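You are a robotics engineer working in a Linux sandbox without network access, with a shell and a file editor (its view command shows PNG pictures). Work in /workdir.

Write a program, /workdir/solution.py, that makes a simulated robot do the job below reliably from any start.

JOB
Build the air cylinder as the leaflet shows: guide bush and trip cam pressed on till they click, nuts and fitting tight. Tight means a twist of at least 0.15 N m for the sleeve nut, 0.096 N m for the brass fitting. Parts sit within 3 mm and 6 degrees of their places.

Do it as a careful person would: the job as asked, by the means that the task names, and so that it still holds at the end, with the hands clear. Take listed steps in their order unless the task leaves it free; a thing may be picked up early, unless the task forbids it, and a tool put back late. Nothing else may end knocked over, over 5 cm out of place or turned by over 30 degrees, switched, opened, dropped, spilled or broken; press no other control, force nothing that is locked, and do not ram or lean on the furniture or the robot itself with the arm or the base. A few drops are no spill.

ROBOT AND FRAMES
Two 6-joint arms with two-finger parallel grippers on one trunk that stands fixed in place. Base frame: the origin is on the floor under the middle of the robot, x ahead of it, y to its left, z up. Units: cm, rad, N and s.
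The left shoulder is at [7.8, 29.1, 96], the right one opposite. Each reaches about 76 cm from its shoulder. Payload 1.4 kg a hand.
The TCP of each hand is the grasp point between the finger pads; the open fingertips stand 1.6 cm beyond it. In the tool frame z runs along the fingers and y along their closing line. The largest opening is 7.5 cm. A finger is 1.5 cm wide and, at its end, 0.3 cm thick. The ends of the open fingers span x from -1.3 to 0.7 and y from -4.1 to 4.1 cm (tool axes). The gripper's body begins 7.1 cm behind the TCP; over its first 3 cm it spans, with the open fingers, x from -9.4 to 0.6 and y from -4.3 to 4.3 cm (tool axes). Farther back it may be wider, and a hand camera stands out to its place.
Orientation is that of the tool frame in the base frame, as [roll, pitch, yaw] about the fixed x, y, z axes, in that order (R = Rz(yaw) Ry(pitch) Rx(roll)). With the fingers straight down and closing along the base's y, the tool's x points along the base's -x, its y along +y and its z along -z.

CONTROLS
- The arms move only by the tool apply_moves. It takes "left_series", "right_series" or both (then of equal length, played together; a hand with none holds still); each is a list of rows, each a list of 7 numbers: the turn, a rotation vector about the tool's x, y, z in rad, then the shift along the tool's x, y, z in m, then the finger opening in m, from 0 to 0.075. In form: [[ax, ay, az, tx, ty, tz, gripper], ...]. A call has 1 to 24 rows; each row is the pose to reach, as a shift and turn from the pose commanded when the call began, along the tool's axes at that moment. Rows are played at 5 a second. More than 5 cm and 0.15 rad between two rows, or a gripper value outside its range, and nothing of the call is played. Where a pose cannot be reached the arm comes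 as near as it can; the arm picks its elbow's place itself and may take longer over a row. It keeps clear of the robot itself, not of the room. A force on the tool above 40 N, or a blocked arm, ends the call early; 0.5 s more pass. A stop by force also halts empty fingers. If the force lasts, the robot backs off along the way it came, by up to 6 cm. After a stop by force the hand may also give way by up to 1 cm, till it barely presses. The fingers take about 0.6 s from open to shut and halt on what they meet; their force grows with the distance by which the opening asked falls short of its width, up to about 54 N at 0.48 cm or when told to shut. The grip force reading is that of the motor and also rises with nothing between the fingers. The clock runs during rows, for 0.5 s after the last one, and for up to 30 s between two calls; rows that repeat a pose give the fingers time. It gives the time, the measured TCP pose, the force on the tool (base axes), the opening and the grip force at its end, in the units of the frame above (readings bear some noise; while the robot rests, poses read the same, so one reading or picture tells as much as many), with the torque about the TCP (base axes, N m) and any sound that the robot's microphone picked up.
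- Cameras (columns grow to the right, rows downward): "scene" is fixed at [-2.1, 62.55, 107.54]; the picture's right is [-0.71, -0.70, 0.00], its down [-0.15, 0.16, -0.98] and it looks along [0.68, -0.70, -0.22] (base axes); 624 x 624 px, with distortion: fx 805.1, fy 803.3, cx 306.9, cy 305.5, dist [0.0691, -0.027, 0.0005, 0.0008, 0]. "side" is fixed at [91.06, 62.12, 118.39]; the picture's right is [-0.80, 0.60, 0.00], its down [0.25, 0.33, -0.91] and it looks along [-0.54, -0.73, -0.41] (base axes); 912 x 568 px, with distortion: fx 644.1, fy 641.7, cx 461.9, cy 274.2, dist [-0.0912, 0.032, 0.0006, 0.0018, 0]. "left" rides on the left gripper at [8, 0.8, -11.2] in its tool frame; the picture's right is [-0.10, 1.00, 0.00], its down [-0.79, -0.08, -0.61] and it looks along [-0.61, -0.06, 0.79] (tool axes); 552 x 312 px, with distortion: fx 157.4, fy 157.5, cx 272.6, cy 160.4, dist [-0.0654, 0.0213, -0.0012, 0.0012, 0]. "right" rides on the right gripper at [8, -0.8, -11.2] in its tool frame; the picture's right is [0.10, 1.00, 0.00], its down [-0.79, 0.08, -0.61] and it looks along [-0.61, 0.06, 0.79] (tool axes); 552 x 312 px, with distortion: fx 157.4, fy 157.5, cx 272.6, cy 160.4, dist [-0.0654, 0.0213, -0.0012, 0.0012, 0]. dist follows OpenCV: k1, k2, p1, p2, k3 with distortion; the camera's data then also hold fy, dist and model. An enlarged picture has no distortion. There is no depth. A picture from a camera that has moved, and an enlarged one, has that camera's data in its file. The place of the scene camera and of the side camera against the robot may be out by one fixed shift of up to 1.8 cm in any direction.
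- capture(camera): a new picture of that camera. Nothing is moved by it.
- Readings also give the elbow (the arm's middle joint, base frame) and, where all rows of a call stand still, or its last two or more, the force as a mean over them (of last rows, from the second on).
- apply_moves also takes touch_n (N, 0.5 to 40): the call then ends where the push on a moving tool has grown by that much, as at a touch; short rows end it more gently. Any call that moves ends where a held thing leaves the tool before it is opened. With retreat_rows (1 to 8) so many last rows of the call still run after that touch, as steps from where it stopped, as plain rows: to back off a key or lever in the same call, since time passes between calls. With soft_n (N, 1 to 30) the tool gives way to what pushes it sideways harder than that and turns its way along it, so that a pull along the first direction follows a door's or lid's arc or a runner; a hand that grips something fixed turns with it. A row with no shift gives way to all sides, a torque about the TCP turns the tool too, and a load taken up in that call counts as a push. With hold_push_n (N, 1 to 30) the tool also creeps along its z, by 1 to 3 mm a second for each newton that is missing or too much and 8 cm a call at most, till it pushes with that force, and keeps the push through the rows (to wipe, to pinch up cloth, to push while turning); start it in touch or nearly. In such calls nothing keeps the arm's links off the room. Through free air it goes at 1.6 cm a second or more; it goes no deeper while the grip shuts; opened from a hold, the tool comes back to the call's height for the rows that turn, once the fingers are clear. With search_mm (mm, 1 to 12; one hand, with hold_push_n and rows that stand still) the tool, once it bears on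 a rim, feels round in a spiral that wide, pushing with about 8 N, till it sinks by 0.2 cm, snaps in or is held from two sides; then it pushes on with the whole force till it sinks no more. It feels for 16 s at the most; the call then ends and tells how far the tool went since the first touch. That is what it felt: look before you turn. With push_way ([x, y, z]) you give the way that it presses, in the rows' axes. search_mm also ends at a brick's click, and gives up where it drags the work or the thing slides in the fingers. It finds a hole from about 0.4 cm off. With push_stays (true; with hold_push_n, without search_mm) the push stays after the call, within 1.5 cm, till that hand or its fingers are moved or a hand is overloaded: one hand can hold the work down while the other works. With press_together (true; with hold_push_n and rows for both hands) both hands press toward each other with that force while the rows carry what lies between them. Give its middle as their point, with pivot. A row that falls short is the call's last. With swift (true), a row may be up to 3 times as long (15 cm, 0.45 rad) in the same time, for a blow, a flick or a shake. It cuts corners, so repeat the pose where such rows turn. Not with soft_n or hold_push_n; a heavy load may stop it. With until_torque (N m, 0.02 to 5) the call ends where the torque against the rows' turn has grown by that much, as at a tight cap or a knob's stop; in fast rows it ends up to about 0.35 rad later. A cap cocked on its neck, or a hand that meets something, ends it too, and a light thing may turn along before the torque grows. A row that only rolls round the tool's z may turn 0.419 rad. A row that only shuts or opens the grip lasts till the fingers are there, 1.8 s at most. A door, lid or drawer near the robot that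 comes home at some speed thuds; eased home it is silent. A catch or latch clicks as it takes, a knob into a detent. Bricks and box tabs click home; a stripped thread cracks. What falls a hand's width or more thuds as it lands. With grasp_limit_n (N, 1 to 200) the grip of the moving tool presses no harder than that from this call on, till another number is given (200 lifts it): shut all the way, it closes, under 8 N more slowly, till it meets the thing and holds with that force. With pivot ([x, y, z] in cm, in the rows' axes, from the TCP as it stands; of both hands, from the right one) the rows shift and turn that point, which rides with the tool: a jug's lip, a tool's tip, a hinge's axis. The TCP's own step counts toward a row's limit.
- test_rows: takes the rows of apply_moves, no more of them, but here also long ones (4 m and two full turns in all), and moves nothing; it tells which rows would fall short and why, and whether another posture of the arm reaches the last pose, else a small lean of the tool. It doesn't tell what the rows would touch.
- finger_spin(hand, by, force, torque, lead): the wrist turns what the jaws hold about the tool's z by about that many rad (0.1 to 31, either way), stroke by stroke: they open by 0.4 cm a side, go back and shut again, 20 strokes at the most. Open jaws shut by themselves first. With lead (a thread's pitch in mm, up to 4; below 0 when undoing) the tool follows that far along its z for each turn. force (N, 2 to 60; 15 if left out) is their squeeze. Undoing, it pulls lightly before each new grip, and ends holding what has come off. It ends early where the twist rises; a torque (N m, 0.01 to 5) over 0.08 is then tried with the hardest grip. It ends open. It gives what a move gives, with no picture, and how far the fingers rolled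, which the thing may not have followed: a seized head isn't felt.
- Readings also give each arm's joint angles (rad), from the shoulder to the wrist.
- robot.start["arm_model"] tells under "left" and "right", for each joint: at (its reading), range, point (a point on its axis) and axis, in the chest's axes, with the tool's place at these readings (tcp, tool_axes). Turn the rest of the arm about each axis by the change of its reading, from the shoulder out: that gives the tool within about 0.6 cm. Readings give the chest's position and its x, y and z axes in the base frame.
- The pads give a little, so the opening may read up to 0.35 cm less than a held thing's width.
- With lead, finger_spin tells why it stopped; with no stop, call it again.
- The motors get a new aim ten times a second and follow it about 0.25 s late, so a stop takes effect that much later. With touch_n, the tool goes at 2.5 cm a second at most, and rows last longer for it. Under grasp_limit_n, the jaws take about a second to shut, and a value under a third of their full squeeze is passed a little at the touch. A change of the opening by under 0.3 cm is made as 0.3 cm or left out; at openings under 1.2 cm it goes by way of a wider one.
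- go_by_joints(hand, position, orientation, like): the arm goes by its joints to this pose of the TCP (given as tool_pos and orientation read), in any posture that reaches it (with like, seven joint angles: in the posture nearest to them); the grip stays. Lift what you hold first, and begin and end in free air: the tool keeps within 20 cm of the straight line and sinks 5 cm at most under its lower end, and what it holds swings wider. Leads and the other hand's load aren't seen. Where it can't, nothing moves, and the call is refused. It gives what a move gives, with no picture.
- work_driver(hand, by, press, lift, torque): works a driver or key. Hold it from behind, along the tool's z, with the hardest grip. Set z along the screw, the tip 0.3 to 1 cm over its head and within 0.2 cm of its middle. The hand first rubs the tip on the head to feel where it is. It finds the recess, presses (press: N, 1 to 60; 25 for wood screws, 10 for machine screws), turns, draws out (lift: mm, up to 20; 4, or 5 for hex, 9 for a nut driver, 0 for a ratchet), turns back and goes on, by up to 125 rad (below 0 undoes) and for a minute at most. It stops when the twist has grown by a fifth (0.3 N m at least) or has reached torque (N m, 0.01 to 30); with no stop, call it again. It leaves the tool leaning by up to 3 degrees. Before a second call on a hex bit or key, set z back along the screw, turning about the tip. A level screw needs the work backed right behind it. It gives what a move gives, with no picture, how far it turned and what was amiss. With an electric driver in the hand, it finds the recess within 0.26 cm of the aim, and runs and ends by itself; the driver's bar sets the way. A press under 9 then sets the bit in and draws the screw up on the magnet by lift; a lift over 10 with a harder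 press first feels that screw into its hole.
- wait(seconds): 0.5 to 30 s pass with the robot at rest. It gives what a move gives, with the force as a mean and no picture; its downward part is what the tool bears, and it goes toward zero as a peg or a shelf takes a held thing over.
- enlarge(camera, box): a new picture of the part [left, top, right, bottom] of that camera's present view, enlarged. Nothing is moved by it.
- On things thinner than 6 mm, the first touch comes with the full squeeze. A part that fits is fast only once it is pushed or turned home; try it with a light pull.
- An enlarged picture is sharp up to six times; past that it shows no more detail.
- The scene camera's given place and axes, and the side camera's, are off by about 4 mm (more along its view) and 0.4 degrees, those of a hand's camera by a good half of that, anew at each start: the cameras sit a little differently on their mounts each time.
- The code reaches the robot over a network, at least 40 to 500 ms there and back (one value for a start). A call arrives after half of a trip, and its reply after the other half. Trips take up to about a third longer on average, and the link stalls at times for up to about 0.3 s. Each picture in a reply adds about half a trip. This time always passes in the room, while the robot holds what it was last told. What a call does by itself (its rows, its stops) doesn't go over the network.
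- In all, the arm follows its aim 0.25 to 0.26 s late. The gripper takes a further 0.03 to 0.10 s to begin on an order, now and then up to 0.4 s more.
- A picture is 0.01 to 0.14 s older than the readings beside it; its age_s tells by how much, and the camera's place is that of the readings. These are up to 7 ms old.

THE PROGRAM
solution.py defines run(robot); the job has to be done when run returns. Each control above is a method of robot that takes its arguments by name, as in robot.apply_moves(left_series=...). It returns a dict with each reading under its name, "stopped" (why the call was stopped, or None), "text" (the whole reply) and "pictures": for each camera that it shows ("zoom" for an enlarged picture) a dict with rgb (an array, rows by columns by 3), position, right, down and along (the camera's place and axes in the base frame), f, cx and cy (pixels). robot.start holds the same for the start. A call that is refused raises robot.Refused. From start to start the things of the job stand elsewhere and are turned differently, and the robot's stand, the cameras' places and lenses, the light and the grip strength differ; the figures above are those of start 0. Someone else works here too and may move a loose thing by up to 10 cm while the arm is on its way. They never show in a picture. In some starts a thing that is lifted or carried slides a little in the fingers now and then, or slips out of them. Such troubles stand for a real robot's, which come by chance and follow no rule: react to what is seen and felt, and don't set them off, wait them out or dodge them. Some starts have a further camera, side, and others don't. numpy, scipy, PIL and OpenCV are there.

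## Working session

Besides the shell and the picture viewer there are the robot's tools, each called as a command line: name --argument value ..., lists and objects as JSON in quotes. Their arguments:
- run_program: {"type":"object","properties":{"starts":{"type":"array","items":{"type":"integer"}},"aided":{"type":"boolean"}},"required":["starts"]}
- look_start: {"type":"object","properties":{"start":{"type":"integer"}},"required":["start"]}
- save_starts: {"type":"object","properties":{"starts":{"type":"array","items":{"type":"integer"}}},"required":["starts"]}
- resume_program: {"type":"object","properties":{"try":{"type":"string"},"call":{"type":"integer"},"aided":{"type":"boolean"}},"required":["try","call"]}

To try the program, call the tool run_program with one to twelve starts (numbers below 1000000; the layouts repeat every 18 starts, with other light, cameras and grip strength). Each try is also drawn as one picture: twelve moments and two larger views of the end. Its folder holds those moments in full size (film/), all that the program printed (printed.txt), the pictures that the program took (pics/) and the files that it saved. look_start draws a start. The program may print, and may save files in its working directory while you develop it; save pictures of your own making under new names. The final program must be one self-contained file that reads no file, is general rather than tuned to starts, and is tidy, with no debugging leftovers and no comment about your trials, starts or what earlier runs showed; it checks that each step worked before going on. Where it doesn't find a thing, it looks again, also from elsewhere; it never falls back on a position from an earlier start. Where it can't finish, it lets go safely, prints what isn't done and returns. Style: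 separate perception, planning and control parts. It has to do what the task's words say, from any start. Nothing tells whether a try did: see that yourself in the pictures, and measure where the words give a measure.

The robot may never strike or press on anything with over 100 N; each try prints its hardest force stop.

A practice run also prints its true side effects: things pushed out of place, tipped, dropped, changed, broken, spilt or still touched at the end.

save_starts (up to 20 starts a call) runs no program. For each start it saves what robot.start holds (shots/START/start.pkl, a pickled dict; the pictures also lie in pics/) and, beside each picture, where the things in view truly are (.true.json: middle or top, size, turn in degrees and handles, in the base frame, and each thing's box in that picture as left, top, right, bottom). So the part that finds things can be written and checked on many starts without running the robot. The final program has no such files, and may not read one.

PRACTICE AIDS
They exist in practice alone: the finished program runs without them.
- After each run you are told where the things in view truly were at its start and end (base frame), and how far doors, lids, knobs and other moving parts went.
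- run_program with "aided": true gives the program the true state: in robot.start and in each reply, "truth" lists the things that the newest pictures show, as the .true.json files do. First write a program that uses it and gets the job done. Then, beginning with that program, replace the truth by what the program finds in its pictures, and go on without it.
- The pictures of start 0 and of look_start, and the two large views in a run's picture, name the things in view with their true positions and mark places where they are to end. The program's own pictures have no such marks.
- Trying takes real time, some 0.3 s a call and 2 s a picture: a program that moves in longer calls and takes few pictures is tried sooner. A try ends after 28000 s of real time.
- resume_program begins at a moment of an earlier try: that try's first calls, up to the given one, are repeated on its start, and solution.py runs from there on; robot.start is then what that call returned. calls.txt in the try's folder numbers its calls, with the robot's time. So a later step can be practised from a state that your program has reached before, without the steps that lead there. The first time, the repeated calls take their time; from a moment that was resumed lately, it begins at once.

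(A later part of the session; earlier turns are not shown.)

```bash
cd /workdir && cat src/90_job.py src/35_fitting.py src/58_viewpoints.py src/28_job.py src/25_parts.py
```

```text
# =============================================================================================
# The job
# =============================================================================================

class Job:
    """Builds the cylinder step by step. A step that meets a setback is taken up again from what is then seen."""

    ATTEMPTS, MOVES = 10, 8

    def __init__(self, robot):
        pictures = robot.start["pictures"]
        kit_origin = find_kit([View(camera, picture, camera_pose(picture)) for camera, picture in pictures.items()])
        self.rig, self.scene = Rig(robot, kit_origin), Scene()
        eyes = Eyes(self.rig, self.scene)
        self.surveyor = Surveyor(self.rig, eyes, self.scene, kit_origin)
        self.inspector = Inspector(eyes, self.scene, self.surveyor)
        self.handler = Handler(self.scene, self.surveyor, self.inspector)
        self.fastener = Fastener(self.rig, self.scene, self.handler, self.inspector)
        self.clicks_before = {}

    def steps(self):
        """What is to be done, in the leaflet's order, as words and an action."""
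        steps, nuts = [("look over the table", self.surveyor.survey)], [p for p in PLACES if p.kind is NUT]
        for place in PLACES:
            name, action = place.kind.name, self.put_in
            if place.twist:
                words, action = f"screw on a {name}", self.screw_on
            elif place.travel:
                words, action = f"press on the {name}", self.press_on
            else:
                words = f"put in a {name}"
            steps.append((words, functools.partial(action, place)))
            if place is nuts[-1]:
                steps += [("tighten a sleeve nut", functools.partial(self.tighten, nuts[index]))
                          for index in (3, 0, 1, 2) * 2]
        return steps + [("take the hands clear", self.clear_away)]

    def carry_out(self, action):
        """Takes a step, again and again if need be. Tells whether it worked."""
        for _ in range(self.ATTEMPTS):
            try:
                action()
                return True
            except Setback as setback:
                print(f"Setback: {setback}.")
                note("SETBACK", setback)
        return False

    def loose_part_for(self, place):
        """The loose part that lies nearest to a place. While any part is missing, the table is looked over first."""
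        def known():
            return [part for part in self.scene.loose() if part.kind is place.kind and part.pose is not None]

        if self.scene.needs_search() or not known():
            self.surveyor.survey()
        if not known():
            raise Setback(f"no {place.kind.name} is to be seen")
        return min(known(), key=lambda part: norm(part.pose[:3, 3] - place.pose[:3, 3]))

    def is_in(self, part, place, leniency):
        """Tells whether a loose part is seen to rest in a place, and if so notes that."""
        if place.misfit(part.pose) < leniency and not part.inspected:
            nearer = min(self.rig.arms, key=lambda arm: norm(transform(arm.kinematics.base, arm.chain.base)))
            self.inspector.look_again(nearer, part, [part.pose])
        part.place = place if place.misfit(part.pose) < leniency else None
        note("misfit", part.kind.name, "%.2f" % place.misfit(part.pose), "IN" if part.place else "")
        return part.place is place

    def put_in(self, place):
        """Brings a part to rest in a place, unless one is there. Gives that part."""
        for _ in range(self.MOVES):
            arm = self.rig.holder()
            part = self.scene.part_in(place) or (arm.held if arm else self.loose_part_for(place))
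            if part.place or (not arm and self.is_in(part, place, 0.75 + 0.25 * max(1, part.insertions))):
                return part
            carriage = Carriage(place, self.rig.arms, self.scene.bodies(part))
            source, target = ((None, carriage.from_hand(arm, arm.good_grip)) if arm
                              else carriage.first_move(part.pose) or (None, None))
            if not target:
                if not arm and self.is_in(part, place, 2.5):
                    return part
                part.doubted = not arm
                raise Setback(f"no way is found to bring the {part.kind.name} to its place")
            if arm or self.handler.take(part, source):
                self.handler.deliver(target)
        raise Setback(f"the {place.kind.name} is not yet in its place")

    def press_on(self, place):
        clicks = self.clicks_before.setdefault(place, self.rig.clicks)
        part = self.put_in(place)
        if self.rig.clicks == clicks:
            self.fastener.press(part)

    def screw_on(self, place):
        part = self.put_in(place)
        (self.fastener.run_down if place.kind is NUT else self.fastener.tighten)(part)

    def tighten(self, place):
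        self.fastener.tighten(self.put_in(place))

    def clear_away(self):
        """Sets down what a hand still holds, and parks both arms."""
        arm = self.rig.holder()
        if arm:
            place = next(place for place in PLACES if place.kind is arm.held.kind)
            hold = Carriage(place, self.rig.arms, self.scene.bodies()).from_hand(arm, to_place=False)
            if hold:
                self.handler.deliver(hold)
        for arm in self.rig.arms:
            self.surveyor.park(arm)


def run(robot):
    job = Job(robot)
    steps = job.steps()
    for index, (words, action) in enumerate(steps):
        note("STEP", index, words)
        trace_step(job, index)
        if not job.carry_out(action):
            job.carry_out(job.clear_away)
            left = collections.Counter(words for words, _ in steps[index:-1] or steps[-1:])
            print("Not done:", "; ".join(words + f" ({count} times)" * (count > 1) for words, count in left.items()) + ".")
            return
    print("The cylinder is built.")


# =============================================================================================
# Perception: the parts
# =============================================================================================

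def views_of(views, point, radius, occluders):
    """Of each group of views from one place the one that shows a ball best, the sharpest first.

    Their blockers are all the bodies that may hide some of the ball.
    """
    best = {}
    for view in views:
        scale, pixel = view.scale_at(point), view.project(point)
        margin = min(pixel.min(), (view.size - 1 - pixel).min()) / scale
        merit = scale * np.clip(0.5 + 0.5 * margin / radius, 0, 1) ** 2
        if margin > -0.3 * radius and merit > best.get(tuple(view.eye), (0, None))[0]:
            best[tuple(view.eye)] = merit, copy.copy(view)
    for _, view in best.values():
        view.blockers = [(shape, pose) for shape, pose in [*view.blockers, *occluders]
                         if shape.hulls_between(*transform(inverse(pose), [view.eye, point]), radius + 1)]
    return [view for _, view in sorted(best.values(), key=lambda entry: -entry[0])]


def fill_coils(view, point, radius):
    """Makes a view show the red coils within a ball as one solid, since only that has a steady outline."""
    red, green, blue = np.log(cv2.GaussianBlur(view.rgb.astype(np.float32), (0, 0), 0.7) + 6).transpose(2, 0, 1)
    coils = cv2.morphologyEx(np.uint8((red - green > 0.42) & (blue - green > -0.3) & (red > 3.6)), cv2.MORPH_OPEN,
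                             np.ones((2, 2), np.uint8) if view.scale_at(point) > 25 else np.ones((1, 1), np.uint8))
    pixels = np.argwhere(coils)[:, ::-1]
    pixels = pixels[np.linalg.norm(pixels - view.project(point), axis=1) < 1.15 * radius * view.scale_at(point)]
    solid = np.zeros_like(view.rgb)
    if len(pixels) > 5:
        cv2.fillConvexPoly(solid, cv2.convexHull(pixels.astype(np.int32)), (100, 100, 100), cv2.LINE_AA)
    view.tone = solid.astype(np.float32)


def views_for(kind, views, centre, occluders):
    """The views to fit a part of a kind to, when it is about at a place."""
    views = views_of(views, centre, kind.radius, occluders)
    for view in views if kind is SPRING else ():
        fill_coils(view, centre, kind.radius + 0.8)
    return views


def fit_part(shape, pose, views, tolerances, information, prior=None, pixel_spacing=4):
    """Fits a part's edges to the views. information is that of the prior pose, or else of pose."""
    def find_marks(candidate, tolerance):
        return [marks for view in views
                for marks in body_marks(view, shape, candidate, [], tolerance, pixel_spacing=pixel_spacing)]

    return align(pose, find_marks, tolerances, information, prior)


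def refit(kind, pose, views, occluders, shift, turn, axes=None):
    """Finds a part that should be at a pose, to within these spreads along and about the given axes.

    Gives the Fit and its merit, which is about 1 where the edges are as clear as usual.
    """
    def merit(fit):
        return fit.share / kind.clarity * min(1, fit.expected / 60)

    views, information = views_for(kind, views, pose[:3, 3], occluders), stiffness(shift, turn, axes)
    tolerances = narrowing(min(0.6, 1.5 * np.max(shift) + 0.5 * np.max(turn) * kind.radius), 0.05)
    best = fit_part(kind.shape, pose, views, tolerances, information)
    scatter, random = np.linalg.cholesky(np.linalg.inv(information)), np.random.default_rng(0)
    for _ in range(10):
        if merit(best) > 0.95:
            break
        start = moved(pose, 1.5 * scatter @ random.normal(size=6))
        best = max(best, fit_part(kind.shape, start, views, tolerances, information, pose), key=merit)
    trace_fit(kind, best, views)
    return best, merit(best)


def likeliest(kind, poses, views, occluders, shift, turn):
    """Refits a part to poses, the most probable first, till one is plainly right. Gives a pose and its merit."""
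    found = []
    for pose in poses:
        fit, merit = refit(kind, pose, views, occluders, shift, turn)
        if not found or merit > found[-1][1] + 0.08:
            found.append((fit.pose, merit))
        if merit > 0.88:
            break
    return found[-1]


def leeway_cost(leeway):
    """Grows as a posture nears the joints' limits, and is endless at them."""
    return np.where(leeway > 0.05, 4 * np.maximum(0.25 - leeway, 0), np.inf)


def viewpoint(body, mount, target, distance, direction, obstacles, occluders):
    """A free posture from which a hand's camera sees the target past its fingers, along about a direction; or None."""
    axes = np.array([tool_axes(azimuth, tilt) for azimuth in np.radians(np.arange(0, 360, 15))
                     for tilt in (-0.3, 0, 0.2, 0.4, 0.6, 0.9)])
    rays = unit([(x, y, 1) for x, y in ((0, -0.25), (0, -0.6), (-0.7, -0.6), (0.7, -0.6), (-0.7, -0.2), (0.7, -0.2))])
    stretches = np.array([0.85, 1.0, 1.2, 1.5])
    which, ray, stretch = np.indices((len(axes), len(rays), len(stretches))).reshape(3, -1)
    directions = np.einsum("nij,nj->ni", axes[which], rays[ray] @ mount[:3, :3].T)
    eyes = target - directions * distance * stretches[stretch, None]
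    poses = np.tile(np.eye(4), (len(which), 1, 1))
    poses[:, :3, :3], poses[:, :3, 3] = axes[which], eyes - axes[which] @ mount[:3, 3]
    angles = body.kinematics.rough_angles(poses)
    costs = (1.5 * np.linalg.norm(directions - unit(direction), axis=1) + np.abs(np.log(stretches[stretch]))
             + 0.15 * np.abs(rays[ray, 0]) + leeway_cost(body.kinematics.leeway(angles) - 0.03))
    for index in np.argsort(costs)[:np.isfinite(costs).sum()][:400]:
        if (obstacles.clearance(body.clouds(angles[index], FULL_OPENING), 3.1, 3.0) > 3.0
                and not hidden_by(occluders, target[None], eyes[index], -0.3)[0]):
            return angles[index]
    return None


def parking_angles(body, eyes, area):
    """A posture away from the work that hides little of the area from these places."""
    outward = np.sign(body.kinematics.chain.base[1])

    def cost(angles):
        bodies = body.hand_bodies(body.kinematics.pose(angles), FULL_OPENING) + body.limb_bodies(angles)
        return sum(hidden_by(bodies, area, eye).mean() for eye in eyes) + 0.05 * (abs(angles[0]) - angles[1])

    return min((np.array([outward * azimuth, shoulder, elbow, 1.2, 0, 0]) for azimuth in (0.2, 0.7, 1.3)
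                for shoulder, elbow in ((-0.5, 1.9), (-0.8, 1.7), (-0.4, 1.1))), key=cost)


class Place:
    """Where a part belongs in the cylinder.

    foot is the height of its lower end there. On its way down that end first meets something at the
    height mouth (a part of the kind guide, or the fixture), and below caught it can no longer miss.
    Let go from up to drop higher, it comes to rest travel above its place; from there it is screwed
    to a twist (N m) or else pressed till it clicks. slack is how far off it may be seen: sideways,
    in height and in tilt.
    """

    def __init__(self, kind, at, foot, mouth, guide=None, caught=None, drop=0.0, travel=0.0, twist=None,
                 slack=(0.25, 0.2, 0.1)):
        self.kind, self.mouth, self.guide = kind, mouth, guide
        self.drop, self.travel, self.twist = drop, travel, twist
        self.pose, self.rest = kind.standing(*at, foot), kind.standing(*at, foot + travel)
        self.depth = mouth - foot - travel
        self.caught = self.depth - (min(0.35, self.depth / 2) if caught is None else mouth - caught)
        self.slack = np.array(slack)

    def misfit(self, pose):
        """How far a pose is from those in which the part rests or sits here, in units of the slack."""
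        shift = pose[:3, 3] - self.pose[:3, 3]
        tilt = np.arccos(np.clip(abs(pose[2, 2]) if self.kind.reversible else pose[2, 2], -1, 1))
        return max(np.array([norm(shift[:2]), max(shift[2] - self.travel, -shift[2]), tilt]) / self.slack)


AXIS, CAP_TOP, PISTON_TOP, PITCH = (0.0, 0.0), 13.2, 16.6, 0.1
PLACES = [Place(RING, AXIS, RECESS_FLOOR, BLOCK_TOP, drop=3.6),
          Place(BARREL, AXIS, RECESS_FLOOR, BLOCK_TOP, drop=2.9, slack=(0.3, 0.25, 0.06)),
          Place(PISTON, AXIS, 4.2, 11.6, guide=BARREL, slack=(0.45, 0.3, 0.07)),
          Place(SPRING, AXIS, 5.6, PISTON_TOP, guide=PISTON, drop=3.6, slack=(0.9, 0.8, 0.4)),
          Place(CAP, AXIS, 11.2, PISTON_TOP, caught=TIE_ROD_TOP - 0.4, drop=0.3, slack=(0.25, 0.25, 0.06)),
          Place(BUSH, AXIS, 13.42, PISTON_TOP, guide=PISTON, travel=0.1, slack=(0.25, 0.3, 0.12)),
          *[Place(WASHER, at, CAP_TOP, TIE_ROD_TOP, drop=0.6, slack=(0.25, 0.25, 0.2)) for at in TIE_RODS],
          *[Place(NUT, at, 13.57, TIE_ROD_TOP, travel=0.63, twist=0.15, slack=(0.3, 0.22, 0.14)) for at in TIE_RODS],
          Place(CAM, AXIS, 15.6, PISTON_TOP, guide=BUSH, travel=0.1, slack=(0.3, 0.3, 0.12)),
          Place(FITTING, PORT, 2.5, PORT_TOP, travel=0.3, twist=0.096, slack=(0.3, 0.22, 0.14))]


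GREY = np.array([0.38, 0.19, 0.42])


class Kind:
    """One sort of part, as it sits in the cylinder: z points up and the origin is at half its height.

    tint holds the ranges of its colour, as tint_of gives it. solids are profiles of (radius, height
    over the foot), and rims are further circles to be seen on it. band (low, high, width) is where
    it is gripped, with a force of squeeze. rests are the tilts from upright at which it lies still
    on a flat top. A reversible part fits either way up.
    """

    SPINS = np.radians(np.arange(0, 360, 15))

    def __init__(self, name, tint, solids, rims, band, rests, squeeze, reversible=False, plate=None, slender=False,
                 clarity=0.55, leans=np.arange(-180, 180, 10)):
        self.name, self.tint, self.rests = name, np.array(tint, np.float32), rests
        self.squeeze, self.reversible, self.round, self.clarity = squeeze, reversible, plate is None, clarity
        self.grey = bool(((self.tint[:, 0] < GREY) & (GREY < self.tint[:, 1] + 0.1)).all())
        self.height = solids[-1][-1][1]
        half = self.height / 2
        self.band, self.width = (band[0] - half, band[1] - half), band[2]
        self.knob = plate and (plate - half, half, 2 * solids[0][0][0])
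        self.leans = np.radians(leans)
        self.spins = self.SPINS if self.round else self.SPINS[::6]
        self.shape = Shape().add_rims([(r, z - half) for r, z in rims])
        for profile in solids:
            self.shape.add_round([(r, z - half) for r, z in profile])
        if plate:
            self.shape.add_box((-self.width / 2, self.width / 2), (-self.width / 2, self.width / 2),
                               (-half, plate - half), bevel=0.1)
            for at in TIE_RODS:
                self.shape.add_rims([(0.41, plate - half), (0.35, -half)], at)
        self.corners = np.vstack([hull.corners for hull in self.shape.hulls])
        self.radius = float(np.linalg.norm(self.corners, axis=1).max())
        self.clouds = [(cloud(self.shape.skin(0.35)), 0.0)]
        self.heart, self.bulk = np.zeros(3), self.shape
        if slender:
            self.heart, self.bulk = Z_AXIS * (0.6 - half), Shape()
            for profile in solids[:2]:
                self.bulk.add_round([(r, z - 0.6) for r, z in profile])
        probes = np.random.default_rng(0).uniform(-1, 1, (6000, 3)) * (np.abs(self.corners).max(0) + 1.2)
        depth = self.bulk.distance(probes)
        self.core = probes[depth < -0.1][:60] + self.heart
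        self.shell = probes[(depth > 0.5) & (depth < 1.1)][:60] + self.heart

    def standing(self, x, y, foot):
        return frame((x, y, foot + self.height / 2))


UPRIGHT, FLAT, INVERTED = 0.0, np.pi / 2, np.pi
ANY, BRASS = (-9, 9), ((0.15, 0.75), (-9, -0.3), (-9, 9))
RING = Kind("buffer ring", ((0.74, 1.4), (-1.6, -0.3), ANY), [[(1.5, 0), (1.6, 0.1), (1.6, 0.9), (1.5, 1.0)]],
            [(0.75, 1.0), (0.75, 0)], (0.1, 0.9, 3.2), (UPRIGHT,), 5, reversible=True,
            leans=np.arange(-90, 90, 2.5))
BARREL = Kind("barrel", ((0.08, 0.33), (0.11, 0.28), (-0.45, 0.45)), [[(2.2, 0), (2.2, 8.4)]],
              [(1.97, 8.4), (1.97, 0)], (0.1, 8.3, 4.4), (UPRIGHT, FLAT), 15, reversible=True, clarity=0.41)
PISTON = Kind("piston", ((0.08, 0.44), (0.11, 0.26), ANY),
              [[(1.85, 0), (1.85, 0.3), (1.85, 0.9), (1.85, 1.2)], [(0.825, 1.2), (0.825, 1.7)],
               [(0.58, 1.7), (0.58, 12.22), (0.4, 12.4)]], [], (4.0, 12.2, 1.16), (UPRIGHT, FLAT + 0.115), 30,
              slender=True)
SPRING = Kind("spring", ((0.6, 9), (-0.15, 0.3), ANY), [[(1.2, 0), (1.2, 5.9)]], [], (0.1, 5.8, 2.4),
              (UPRIGHT, FLAT), 10, reversible=True, clarity=0.48)
CAP = Kind("front cap", ((-0.5, 0.1), (0.45, 1.0), ANY), [[(1.3, 2.0), (1.3, 3.2)]], [(0.93, 3.2), (0.83, 0)],
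           (0, 1.9, 5.8), (UPRIGHT, FLAT), 25, plate=2.0)
BUSH = Kind("guide bush", BRASS, [[(0.78, 0), (0.78, 1.0)], [(1.15, 1.0), (1.15, 1.9)]], [(0.65, 1.9), (0.65, 0)],
            (1.0, 1.9, 2.3), (UPRIGHT, FLAT, INVERTED), 20)
WASHER = Kind("washer", ((0.3, 0.45), (0.12, 0.24), (0.4, 9)), [[(0.8, 0), (0.8, 0.4)]], [(0.36, 0.4), (0.36, 0)],
              (0, 0.4, 1.6), (UPRIGHT,), 15, reversible=True)
NUT = Kind("sleeve nut", ((0.13, 0.46), (0.05, 0.28), (-9, -0.3)), [[(0.7, 0), (0.7, 1.8)], [(1.1, 1.8), (1.1, 3.0)]],
           [(0.43, 0), (0.33, 3.0)], (1.8, 3.0, 2.2), (UPRIGHT, FLAT, INVERTED), 20)
CAM = Kind("trip cam", ((0.44, 0.66), (-9, -0.55), (-0.3, 9)), [[(1.2, 0), (1.2, 1.6), (0.7, 2.4)]], [(0.75, 0)],
           (0, 1.6, 2.4), (UPRIGHT, FLAT), 20)
FITTING = Kind("brass fitting", BRASS, [[(0.45, 0), (0.45, 0.7)], [(0.9, 0.7), (0.9, 2.3)], [(0.75, 2.3), (0.75, 3.0)],
                                        [(0.7, 3.0), (0.7, 3.3)]], [], (0.7, 2.3, 1.8), (UPRIGHT, FLAT, INVERTED), 20)
```

```bash
cd /workdir && cat src/60_grasps.py src/39_scene.py src/20_kit.py
```

```text
# =============================================================================================
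# Planning: grips, and the way of a part from where it lies to its place
# =============================================================================================

PAD = Hull(np.array([(x, y, z) for z, back, front, _, _ in FINGER_SECTIONS[:2] for x in (back, front) for y in (-9, 9)]))
PAD_POINTS = ((-0.05, 0, 1.15), (-0.35, 0, 0.7))
FINGER_CORNERS = np.array([(x, side * outer, z) for z, back, front, _, outer in FINGER_SECTIONS
                           for x in (back, front) for side in (-1, 1)])
PALM_CORNERS = Hull(np.vstack([hull.corners for shape in (PALM, camera_arm_shape(0.8), camera_arm_shape(-0.8))
                               for hull in shape.hulls])).corners


def grips_across(kind, low, high, width):
    """Poses of the tool that grip a part across its axis between two heights, each with its cost."""
    line, needed = np.outer(np.linspace(low, high, 60), Z_AXIS), min(high - low, 1.2)
    levels = [level for index, level in enumerate(np.arange(high + 0.25, low - 0.3, -min(0.25, needed / 4)))
              if min(high - level, level - low) < 0.8 or index % 5 == 0]
    part = Obstacles([(kind.shape, np.eye(4))])
    for lean, level, pad in itertools.product(kind.leans, levels, PAD_POINTS):
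        axes = tool_axes(0, lean)
        pose = frame(Z_AXIS * level - axes @ pad, axes)
        contact = (PAD.distance(transform(inverse(pose), line)) < -0.08).mean() * (high - low)
        if (contact > min(0.5, 0.7 * needed) and part.clearance(placed(pose, [ArmBody.PALM_CLOUD]), 0.6) > 0.5
                and part.clearance(ArmBody.finger_clouds(pose, width + 0.7), 0.2) > 0.1):
            yield pose, 1.5 * max(0, 1 - contact / needed) + 0.15 * (pad[2] > 1)


@functools.cache
def grips_of(kind, makeshift=False):
    """Poses of the tool in a part's frame, up to a spin about its axis, and how poorly each holds it.

    The makeshift ones take a part by its knob, or else askew.
    """
    grips = list(grips_across(kind, *kind.band, kind.width))
    if FLAT in kind.rests and kind.height < FULL_OPENING - 1.2:
        ends = [rotation(X_AXIS * side * np.pi / 2) for side in (-1, 1)]
        grips += [(frame(-axes @ pad, axes), 1.0) for axes in ends for pad in PAD_POINTS]
    if makeshift and kind.knob:
        grips += [(frame(axes=rotation(Z_AXIS * spin)) @ pose, cost + 2)
                  for pose, cost in grips_across(kind, *kind.knob) for spin in kind.SPINS[:6]]
    elif makeshift:
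        grips += [(turned(pose, rotation(X_AXIS * skew), Z_AXIS * pad_level(pose)), cost + 2 + 5 * abs(skew))
                  for pose, cost in grips for skew in (-0.4, -0.2, 0.2, 0.4)]
    return tuple(map(np.array, zip(*grips)))


def pad_level(grips):
    return grips[..., 2, 3] + grips[..., 2, :3] @ PAD_POINTS[1]


def grip_width(kind, grips):
    """How wide a part is between the fingers, for one or many poses of the tool in its frame."""
    across = np.where(pad_level(grips) > kind.knob[0] + 0.7, kind.knob[2], kind.width) if kind.knob else kind.width
    return np.where(np.abs(grips[..., 2, 1]) > 0.7, kind.height, across)


def levelled(kind, pose):
    """The same pose of a round part, spun so that its y axis is level."""
    if not kind.round:
        return pose
    axis = pose[:3, 2]
    tilt, azimuth = np.arccos(np.clip(axis[2], -1, 1)), np.arctan2(axis[1], axis[0])
    return frame(pose[:3, 3], rotation(Z_AXIS * azimuth) @ rotation(Y_AXIS * tilt))


class Hold:
    """How an arm holds a part at a station: the tool's pose, the opening with which the hand comes and
    goes, and how far it rises straight up from there."""

    def __init__(self, station, arm, tool, opening, rise, cost):
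        self.station, self.arm, self.tool = station, arm, tool
        self.opening, self.rise, self.cost = opening, rise, cost
        self.width = station.width_for(tool)

    @property
    def top(self):
        return shifted(self.tool, Z_AXIS * self.rise)


def dislike(arm, tools):
    """The cost of tool poses that are much like those in which an arm has failed before."""
    costs = np.zeros(tools.shape[:-2])
    for pose in arm.shunned:
        near = np.linalg.norm(tools[..., :3, 3] - pose[:3, 3], axis=-1) < 3
        costs += near * 4 * np.maximum((tools[..., :3, :3] * pose[:3, :3]).sum((-1, -2)) - 2.6, 0)
    return costs


def is_free(arm, tool, opening, room, gap, leeway=0.06):
    """Whether an arm reaches a pose of the tool and keeps a gap to the room there."""
    angles = arm.kinematics.rough_angles(tool)
    return (arm.kinematics.leeway(angles) > leeway
            and room.clearance(arm.body.clouds(angles, opening, pose=tool), gap + 0.1, gap) > gap)


class Station:
    """A pose in which a part is taken up or let go, with the holds that the arms have on it there.

    place is the Place that the pose leads to, if any.
    """

    FLOOR_GAP, LEAST_GAP, FREE_GAP = 0.17, 0.12, 1.5

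    def __init__(self, kind, pose, arms, room, grips, least_rise=2.5, cost=0.0, place=None):
        self.kind, self.pose, self.arms, self.room = kind, pose, arms, room
        self.least_rise, self.place, self.part = least_rise, place, Obstacles([(kind.shape, pose)])
        spins = np.array([frame(axes=rotation(Z_AXIS * spin)) for spin in kind.spins])
        self.tools, self.holds, self.load_gaps = pose @ spins[None] @ grips[:, None], {}, {}
        self.guesses = np.full((len(arms), *self.tools.shape[:2]), np.inf)
        free = self.tools[..., 2, 2] < 0.3
        tools, halves = self.tools[free], (grip_width(kind, grips)[:, None] * free)[free, None, None] / 2 + 0.5
        fingers = FINGER_CORNERS + halves * np.sign(FINGER_CORNERS) * Y_AXIS
        gaps = []
        for corners, gap in ((fingers, self.FLOOR_GAP), (PALM_CORNERS, 0.7)):
            corners = tools[:, None, :3, 3] + corners @ tools[:, :3, :3].transpose(0, 2, 1)
            gaps.append((corners[..., 2] - floor_under(corners)).min(1) - gap)
        free[free] = np.minimum(*gaps) > 0
        tools = self.tools[free]
        for guesses, arm in zip(self.guesses, arms):
            leeway = np.min([arm.kinematics.leeway(arm.kinematics.rough_angles(frame(Z_AXIS * rise) @ tools))
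                             for rise in (0, least_rise + 0.5)], 0)
            guesses[free] = cost + leeway_cost(leeway - 0.02) + 0.3 * (1 + tools[:, 2, 2]) + dislike(arm, tools)
        self.costs = self.guesses.min(2)

    def hold(self, arm_index, grip):
        """The best hold of one arm with one grip, or None. costs is exact for it from then on."""
        if (arm_index, grip) not in self.holds:
            guesses, best = self.guesses[arm_index, grip], None
            for spin in np.argsort(guesses):
                if guesses[spin] >= (best.cost - 0.1 if best else np.inf):
                    break
                hold = self.examine(self.arms[arm_index], self.tools[grip, spin], guesses[spin])
                best = hold if hold and (not best or hold.cost < best.cost) else best
            self.holds[arm_index, grip], self.costs[arm_index, grip] = best, best.cost if best else np.inf
        return self.holds[arm_index, grip]

    def width_for(self, tool):
        return float(grip_width(self.kind, inverse(self.pose) @ tool))

    def examine(self, arm, tool, cost):
        width = self.width_for(tool)
        gap = self.room.clearance(arm.body.hand_clouds(tool, width), 0.7, self.LEAST_GAP)
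        for play, penalty in ((0.7, 0), (0.35, 0.4)) if gap > self.LEAST_GAP else ():
            opening = min(width + 2 * play, FULL_OPENING)
            way = self.way_up(arm, tool, opening)
            if way:
                rise, least, last = way
                return Hold(self, arm, tool, opening, rise,
                            cost + penalty + 2.5 * (0.7 - min(gap, least)) + 1.5 * max(0, self.FREE_GAP - last))
        return None

    def load_gap(self, rise):
        """The gap between the room and the part, once that has risen by so much."""
        if rise not in self.load_gaps:
            load = placed(shifted(self.pose, Z_AXIS * rise), self.kind.clouds)
            self.load_gaps[rise] = self.room.clearance(load, self.FREE_GAP, -9)
        return self.load_gaps[rise]

    def way_up(self, arm, tool, opening):
        """How far the hand rises till it is free, the least gap on the way and the gap at its end; or None."""
        least, way = 0.7, None
        for rise in sorted({0, 1.2, 2.5, *(self.least_rise + np.array([0, 1.5, 3, 5, 7.5, 10, 13]))}):
            pose = shifted(tool, Z_AXIS * rise)
            angles = arm.kinematics.rough_angles(pose)
            if arm.kinematics.leeway(angles) < 0.06 or self.load_gap(rise) < min(0, self.load_gap(0)) - 0.3:
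                break
            clouds = arm.body.clouds(angles, opening, pose=pose)
            gap, past_part = (body.clearance(clouds, self.FREE_GAP + 0.1, self.LEAST_GAP) for body in (self.room, self.part))
            if min(gap, past_part) < self.LEAST_GAP:
                break
            least = min(least, gap)
            if rise >= self.least_rise:
                last = min(gap, past_part + 0.4, self.load_gap(rise))
                way = (rise, least, last) if not way or last > way[2] + 0.1 else way
                if last >= self.FREE_GAP:
                    break
        return way


def cheapest_holds(stations, grip_costs):
    """The cheapest holds with one arm and one grip at all of the stations, and their cost."""
    best = np.inf, None
    while True:
        totals = sum(station.costs for station in stations) + grip_costs
        choice = np.unravel_index(totals.argmin(), totals.shape)
        if totals[choice] >= best[0] - 0.15:
            return best
        if all(station.hold(*choice) for station in stations[::-1]):
            holds = [station.hold(*choice) for station in stations]
            best = min(best, (sum(hold.cost for hold in holds) + grip_costs[choice[1]], holds), key=lambda pair: pair[0])


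class Carriage:
    """Plans how a part gets to its place, if need be by setting it down and taking it anew."""

    REGRIP_COST, GRAZE = 3.0, 0.25

    def __init__(self, place, arms, bodies):
        self.place, self.kind, self.arms, self.room = place, place.kind, arms, Obstacles(bodies)

    def goals(self, arms, grips):
        drops = [drop for drop in (0, 0.3, 0.6, 0.9, 1.5, 2.2, 2.9, 3.6) if drop <= self.place.drop]
        return [Station(self.kind, shifted(self.place.rest, Z_AXIS * drop), arms, self.room, grips,
                        max(2.5, self.place.depth + 1.5 - drop), 0.8 * drop, self.place) for drop in drops]

    def free_spots(self, count):
        """Places on the mat, well apart, with the most room round them."""
        spots = grid(np.arange(MAT_X[0] + 4, MAT_X[1] - 3, 1.5), np.arange(MAT_Y[0] + 4, MAT_Y[1] - 3, 1.5))
        columns = [cloud([spot + Z_AXIS * z for z in (0.6, 4, 8)]) for spot in spots]
        room, chosen = np.array([self.room.clearance([(column, 0)], 7.0) for column in columns]), []
        while len(chosen) < count and room.max() > min(self.kind.radius, 4.0) + 1.2:
            chosen.append(spots[room.argmax()])
            room[np.linalg.norm(spots - chosen[-1], axis=1) < 9] = 0
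        return chosen

    def rests(self, arms, grips):
        stations = []
        for spot, rest in itertools.product(self.free_spots(6), self.kind.rests):
            lying = 0 < rest < np.pi
            for azimuth in self.kind.SPINS[::2] if lying else [0] if self.kind.round else self.kind.SPINS[:6:2]:
                pose = frame(spot, rotation(Z_AXIS * azimuth) @ rotation(Y_AXIS * rest))
                pose = shifted(pose, -Z_AXIS * height_over_floor(self.kind, pose))
                corners = transform(pose, self.kind.corners)
                footing = np.linalg.norm(corners[corners[:, 2] < 0.05] - spot, axis=1).max()
                if not floor_under(corners).any() and self.room.clearance(placed(pose, self.kind.clouds), 1.1) > 1:
                    cost = 0.1 if lying else max(0.0, 0.3 * self.kind.height / footing - 0.7)
                    lift = Z_AXIS * self.GRAZE * (self.kind is WASHER)
                    stations.append(Station(self.kind, shifted(pose, lift), arms, self.room, grips, cost=cost))
        if self.kind is RING:
            stations.append(Station(RING, RING.standing(0, PORT[1] + 0.2, PORT_TOP), arms, self.room, grips))
        return stations

    def first_move(self, pose):
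        """The holds with which to take the part from a pose and to set it down, or None.

        Where there is no other way, the first is planned as if the part lay a little higher, so that
        the fingertips will graze what it lies on; and at last makeshift grips are tried.
        """
        flips = [np.eye(4), FLIP][:1 + self.kind.reversible]
        for lift, makeshift in ((0, False), (self.GRAZE, False), (self.GRAZE, True)):
            grips, grip_costs = grips_of(self.kind, makeshift)
            goals = self.goals(self.arms, grips)
            starts = [Station(self.kind, shifted(levelled(self.kind, pose @ flip), Z_AXIS * lift), self.arms,
                              self.room, grips) for flip in flips]
            cost, holds = self.search(starts, [], goals, grip_costs)
            if cost > self.REGRIP_COST + 1.5:
                cost, holds = self.search(starts, self.rests(self.arms, grips), goals, grip_costs)
            if holds:
                note("PLAN", self.kind.name, "%.1f" % cost, *map(describe, holds))
                return holds
        return None

    def spills(self, arms, grips):
        """Stations from which a held part is let fall a little way onto the mat, however it sits in the fingers."""
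        stations = []
        for spot, azimuth, tilt in itertools.product(self.free_spots(3), (-0.8, 0, 0.8), (0.2, 0.6)):
            pose = frame(spot, tool_axes(azimuth, tilt) @ grips[0, :3, :3].T)
            lift = max(0.3 - height_over_floor(self.kind, pose), 2.2 - (pose @ grips[0])[2, 3])
            stations.append(Station(self.kind, shifted(pose, Z_AXIS * lift), arms, self.room, grips))
        return stations

    def from_hand(self, arm, to_place):
        """The hold with which to set down what an arm holds: in its place if it may be, else on the mat; or None."""
        grips = inverse(arm.held_pose)[None]
        for stations in (self.goals, self.rests, self.spills)[not to_place:]:
            holds = list(filter(None, (station.hold(0, 0) for station in stations([arm], grips))))
            if holds:
                note("FROM HAND", self.kind.name, stations.__name__, describe(min(holds, key=lambda hold: hold.cost)))
                return min(holds, key=lambda hold: hold.cost)
        return None

    def search(self, starts, rests, goals, grip_costs):
        """Shortest way through the stations; a step is examined only once it lies on the best way."""
        stations, steps = starts + rests + goals, {}
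        first_rest, first_goal = len(starts), len(starts + rests)
        lengths = np.full((len(stations),) * 2, np.inf)
        while True:
            costs = np.array([station.costs for station in stations])
            for a in range(first_rest if steps else first_goal):
                lengths[a, first_rest:] = (costs[a] + costs[first_rest:] + grip_costs).min((1, 2))
            lengths[:first_goal, first_goal:] = (costs[:first_goal, None] + costs[first_goal:] + grip_costs).min((2, 3))
            for step, (cost, _) in steps.items():
                lengths[step] = cost
            totals, before, _ = dijkstra(lengths + self.REGRIP_COST, indices=range(first_rest),
                                         return_predecessors=True, min_only=True)
            way = [first_goal + int(totals[first_goal:].argmin())]
            if totals[way[0]] > 4 * self.REGRIP_COST + 15:
                return np.inf, None
            while before[way[0]] >= 0:
                way.insert(0, before[way[0]])
            unknown = [step for step in zip(way, way[1:]) if step not in steps]
            if not unknown:
                trace_way(self, [steps[step][1] for step in zip(way, way[1:])])
                return totals[way[-1]] - self.REGRIP_COST, steps[way[0], way[1]][1]
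            a, b = unknown[0] if unknown[0][0] < first_rest else unknown[-1]
            steps[a, b] = cheapest_holds([stations[a], stations[b]], grip_costs)


# =============================================================================================
# Perception: what is known of the scene
# =============================================================================================

class Part:
    """One part of the kit. Its pose is None while it is held or lost, its place None while it is loose.

    An inspected pose was seen from close by, a doubted one was not borne out, and a fast part is pressed
    or screwed on. It is counted how often the part was dropped, not seen where it should be, searched
    for in vain and let go in its place.
    """

    def __init__(self, kind, pose=None):
        self.kind, self.pose, self.place = kind, pose, None
        self.inspected = self.doubted = self.fast = False
        self.losses = self.misses = self.vain_searches = self.insertions = 0


class Scene:
    """The things round the robot."""

    SEARCH_ORDER = (RING, SPRING, CAP, CAM, FITTING, BUSH, NUT, BARREL, PISTON, WASHER)

    def __init__(self):
        self.room = [(FIXTURE, np.eye(4)), (SHIRTS, np.eye(4))]
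        pegs = iter(WASHER_PEGS)
        self.parts = [Part(place.kind, WASHER.standing(*next(pegs), PEG_TOP) if place.kind is WASHER else None)
                      for place in PLACES]

    def loose(self):
        return [part for part in self.parts if part.place is None]

    def needs_search(self):
        return any(part.doubted or (part.pose is None and part.vain_searches < 2) for part in self.loose())

    def part_in(self, place):
        return next((part for part in self.parts if part.place is place), None)

    def bodies(self, *without):
        return self.room + [(part.kind.shape, part.pose) for part in self.parts
                            if part.pose is not None and part not in without]

    def landmarks_and_occluders(self):
        landmarks = [(part.kind.shape, part.pose) for part in self.parts if part.place and part.kind in (CAP, BARREL)]
        known = [FIXTURE, *(shape for shape, _ in landmarks)]
        return dict(landmarks=landmarks, occluders=[body for body in self.bodies() if body[0] not in known])

    def guide_to(self, place):
        return next((part for part in self.parts if part.kind is place.guide), None)

    def guide_offset(self, place):
        """How far the top of the part that guides another one to a place is off the cylinder's axis."""
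        guide = self.guide_to(place)
        if not guide:
            return np.zeros(3)
        top = transform(guide.pose, Z_AXIS * np.copysign(guide.kind.height / 2, guide.pose[2, 2]))
        return np.clip(top, -0.3, 0.3) * [1, 1, 0]

    def update(self, views):
        """Checks the loose parts against views of the whole table, and finds those that are lost or have moved."""
        def in_doubt(part):
            if part.doubted or part.pose is None:
                return True
            fit, merit = refit(part.kind, part.pose, views, self.bodies(part), 0.2, 0.08)
            note("check", part.kind.name, "merit %.2f n %d" % (merit, fit.expected), fit.pose[:3, 3])
            return merit < 0.5 and fit.expected > 40

        doubted = list(filter(in_doubt, self.loose()))
        finder = PartFinder(views, self.bodies(*doubted))
        for kind in sorted({part.kind for part in doubted}, key=self.SEARCH_ORDER.index):
            parts = [part for part in doubted if part.kind is kind]
            poses = finder.find(kind, len(parts))
            if len(poses) < len(parts) and any(part.losses or part.insertions for part in parts):
                poses += PartFinder(views, finder.bodies, perched=True).find(kind, len(parts) - len(poses))
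            poses += [part.pose for part in parts if part.pose is not None
                      and all(norm(part.pose[:3, 3] - pose[:3, 3]) > 1.5 for pose in poses)]
            for part, pose in zip(parts, itertools.chain(poses, itertools.repeat(None))):
                part.pose, part.inspected, part.doubted = pose, False, False
                part.vain_searches = part.vain_searches + 1 if pose is None else 0

# =============================================================================================
# The kit: dimensions of the mat, the fixture and the parts
# =============================================================================================

MAT_X, MAT_Y, TABLE_Z, TABLE_FRONT = (-20.0, 13.0), (-28.0, 28.0), -0.8, -23.8
WASHER_PEGS, PEG_TOP = [(-12.5, y) for y in (7.8, 2.6, -2.6, -7.8)], 0.9
BUSH_HOLDER, FITTING_HOLDER = (-13.5, 22.5), (1.5, -15.0)
PRINTED_CIRCLES = ([(7, 22.5, 2.145), (5, 15, 1.475), (-2.5, 22.5, 2.47), (*BUSH_HOLDER, 1.42),
                    (-14, 15, 1.872), (*FITTING_HOLDER, 1.365), (1.5, -22, 1.475)]
                   + [(x, y, 1.365) for x in (-6.5, -13.5) for y in (-15, -22)]
                   + [(x, y, 1.075) for x, y in WASHER_PEGS])
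PRINTED_SQUARE, PRINT_Z, PRINT_WIDTH = (-5.0, 15.0, 3.172), 0.02, 0.11
TIE_RODS = [(x, y) for x in (2.2, -2.2) for y in (2.2, -2.2)]
PLATE, TIE_ROD_TOP, BLOCK_TOP, RECESS_FLOOR = (4.7, 9.1, 1.42), 14.7, 3.8, 3.2
PORT, PORT_TOP = (0.0, -6.4), 3.14


def printed_pattern():
    pattern = Shape()
    pattern.rims = [(x, y, r, PRINT_Z) for x, y, r in PRINTED_CIRCLES]
    x, y, half = PRINTED_SQUARE
    corners = [(x + a * half, y + b * half, PRINT_Z) for a, b in ((-1, -1), (1, -1), (1, 1), (-1, 1))]
    pattern.lines = [(corners[i], corners[i - 1]) for i in range(4)]
    return pattern


def fixture_shape():
    """The base with its tie rods, and the pegs and holders that stand on the mat."""
    shape = Shape().add_box((-4.7, 4.7), (-9.1, 9.1), (0, 1.42), edges=False)
    shape.add_box((-2.9, 2.9), (-2.9, 2.9), (1.42, BLOCK_TOP), bevel=0.1).add_rims([(2.39, BLOCK_TOP)])
    shape.add_box((-1.4, 1.4), (-7.8, -2.9), (1.42, PORT_TOP)).add_rims([(0.56, PORT_TOP)], PORT)
    for at in TIE_RODS:
        shape.add_round([(0.29, BLOCK_TOP), (0.29, TIE_ROD_TOP - 0.14), (0.17, TIE_ROD_TOP)], at, sides=10)
    for x, y in itertools.product((-1, 1), repeat=2):
        shape.add_box(sorted((3.4 * x, 5.7 * x)), sorted((7.9 * y, 10.1 * y)), (0, 1.0), edges=False)
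    for at in WASHER_PEGS:
        shape.add_round([(0.56, 0), (0.56, PEG_TOP)], at, sides=10)
        shape.add_round([(0.29, PEG_TOP), (0.29, 1.55)], at, edges=False, sides=6)
    shape.add_round([(1.15, 0), (1.15, 1.0)], BUSH_HOLDER)
    shape.add_round([(1.05, 0), (1.05, 0.75)], FITTING_HOLDER)
    return shape


def tray_shape():
    """The tray with its heap of cloths; the origin is at the middle of the wall that faces the mat."""
    tray = Shape().add_box((-22.6, 22.6), (0, 30), (TABLE_Z, 5.2), edges=False)
    tray.add_hull([(x, y, 5.2) for x in (-22, 22) for y in (2.5, 29)] + [(x, y, 15) for x in (-18, 18) for y in (10, 25)])
    tray.lines = [((-20, y, 5.2), (20, y, 5.2)) for y in (0, 30)] + [((x, 3, 5.2), (x, 27, 5.2)) for x in (-22.6, 22.6)]
    return tray


def leaflet_shape():
    """The leaflet on its stand; the origin is at the middle of its lower edge."""
    corners = [(0, -21, -0.5), (0, 21, -0.5), (14.5, 21, 25.7), (14.5, -21, 25.7)]
    leaflet = Shape().add_hull(corners + [(x, y, TABLE_Z) for x in (0, 17) for y in (-21, 21)])
    leaflet.lines = [(corners[i], corners[i - 1]) for i in range(4)]
    return leaflet


PATTERN, FIXTURE, TRAY, LEAFLET = printed_pattern(), fixture_shape(), tray_shape(), leaflet_shape()
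MAT = Shape().add_box(MAT_X, MAT_Y, (TABLE_Z, 0))
TABLE = Shape().add_box((TABLE_FRONT, 45), (-65, 68), (-4, TABLE_Z), edges=False)
SHIRTS = Shape().add_box((-22, 15), (-61, -30), (TABLE_Z, 3.6), edges=False)
TRUNK = Shape().add_box((-7, 16.3), (-43, 43), (79.4, 85.7)).add_box((-6, 5), (-5, 5), (85.7, 170), edges=False)
```

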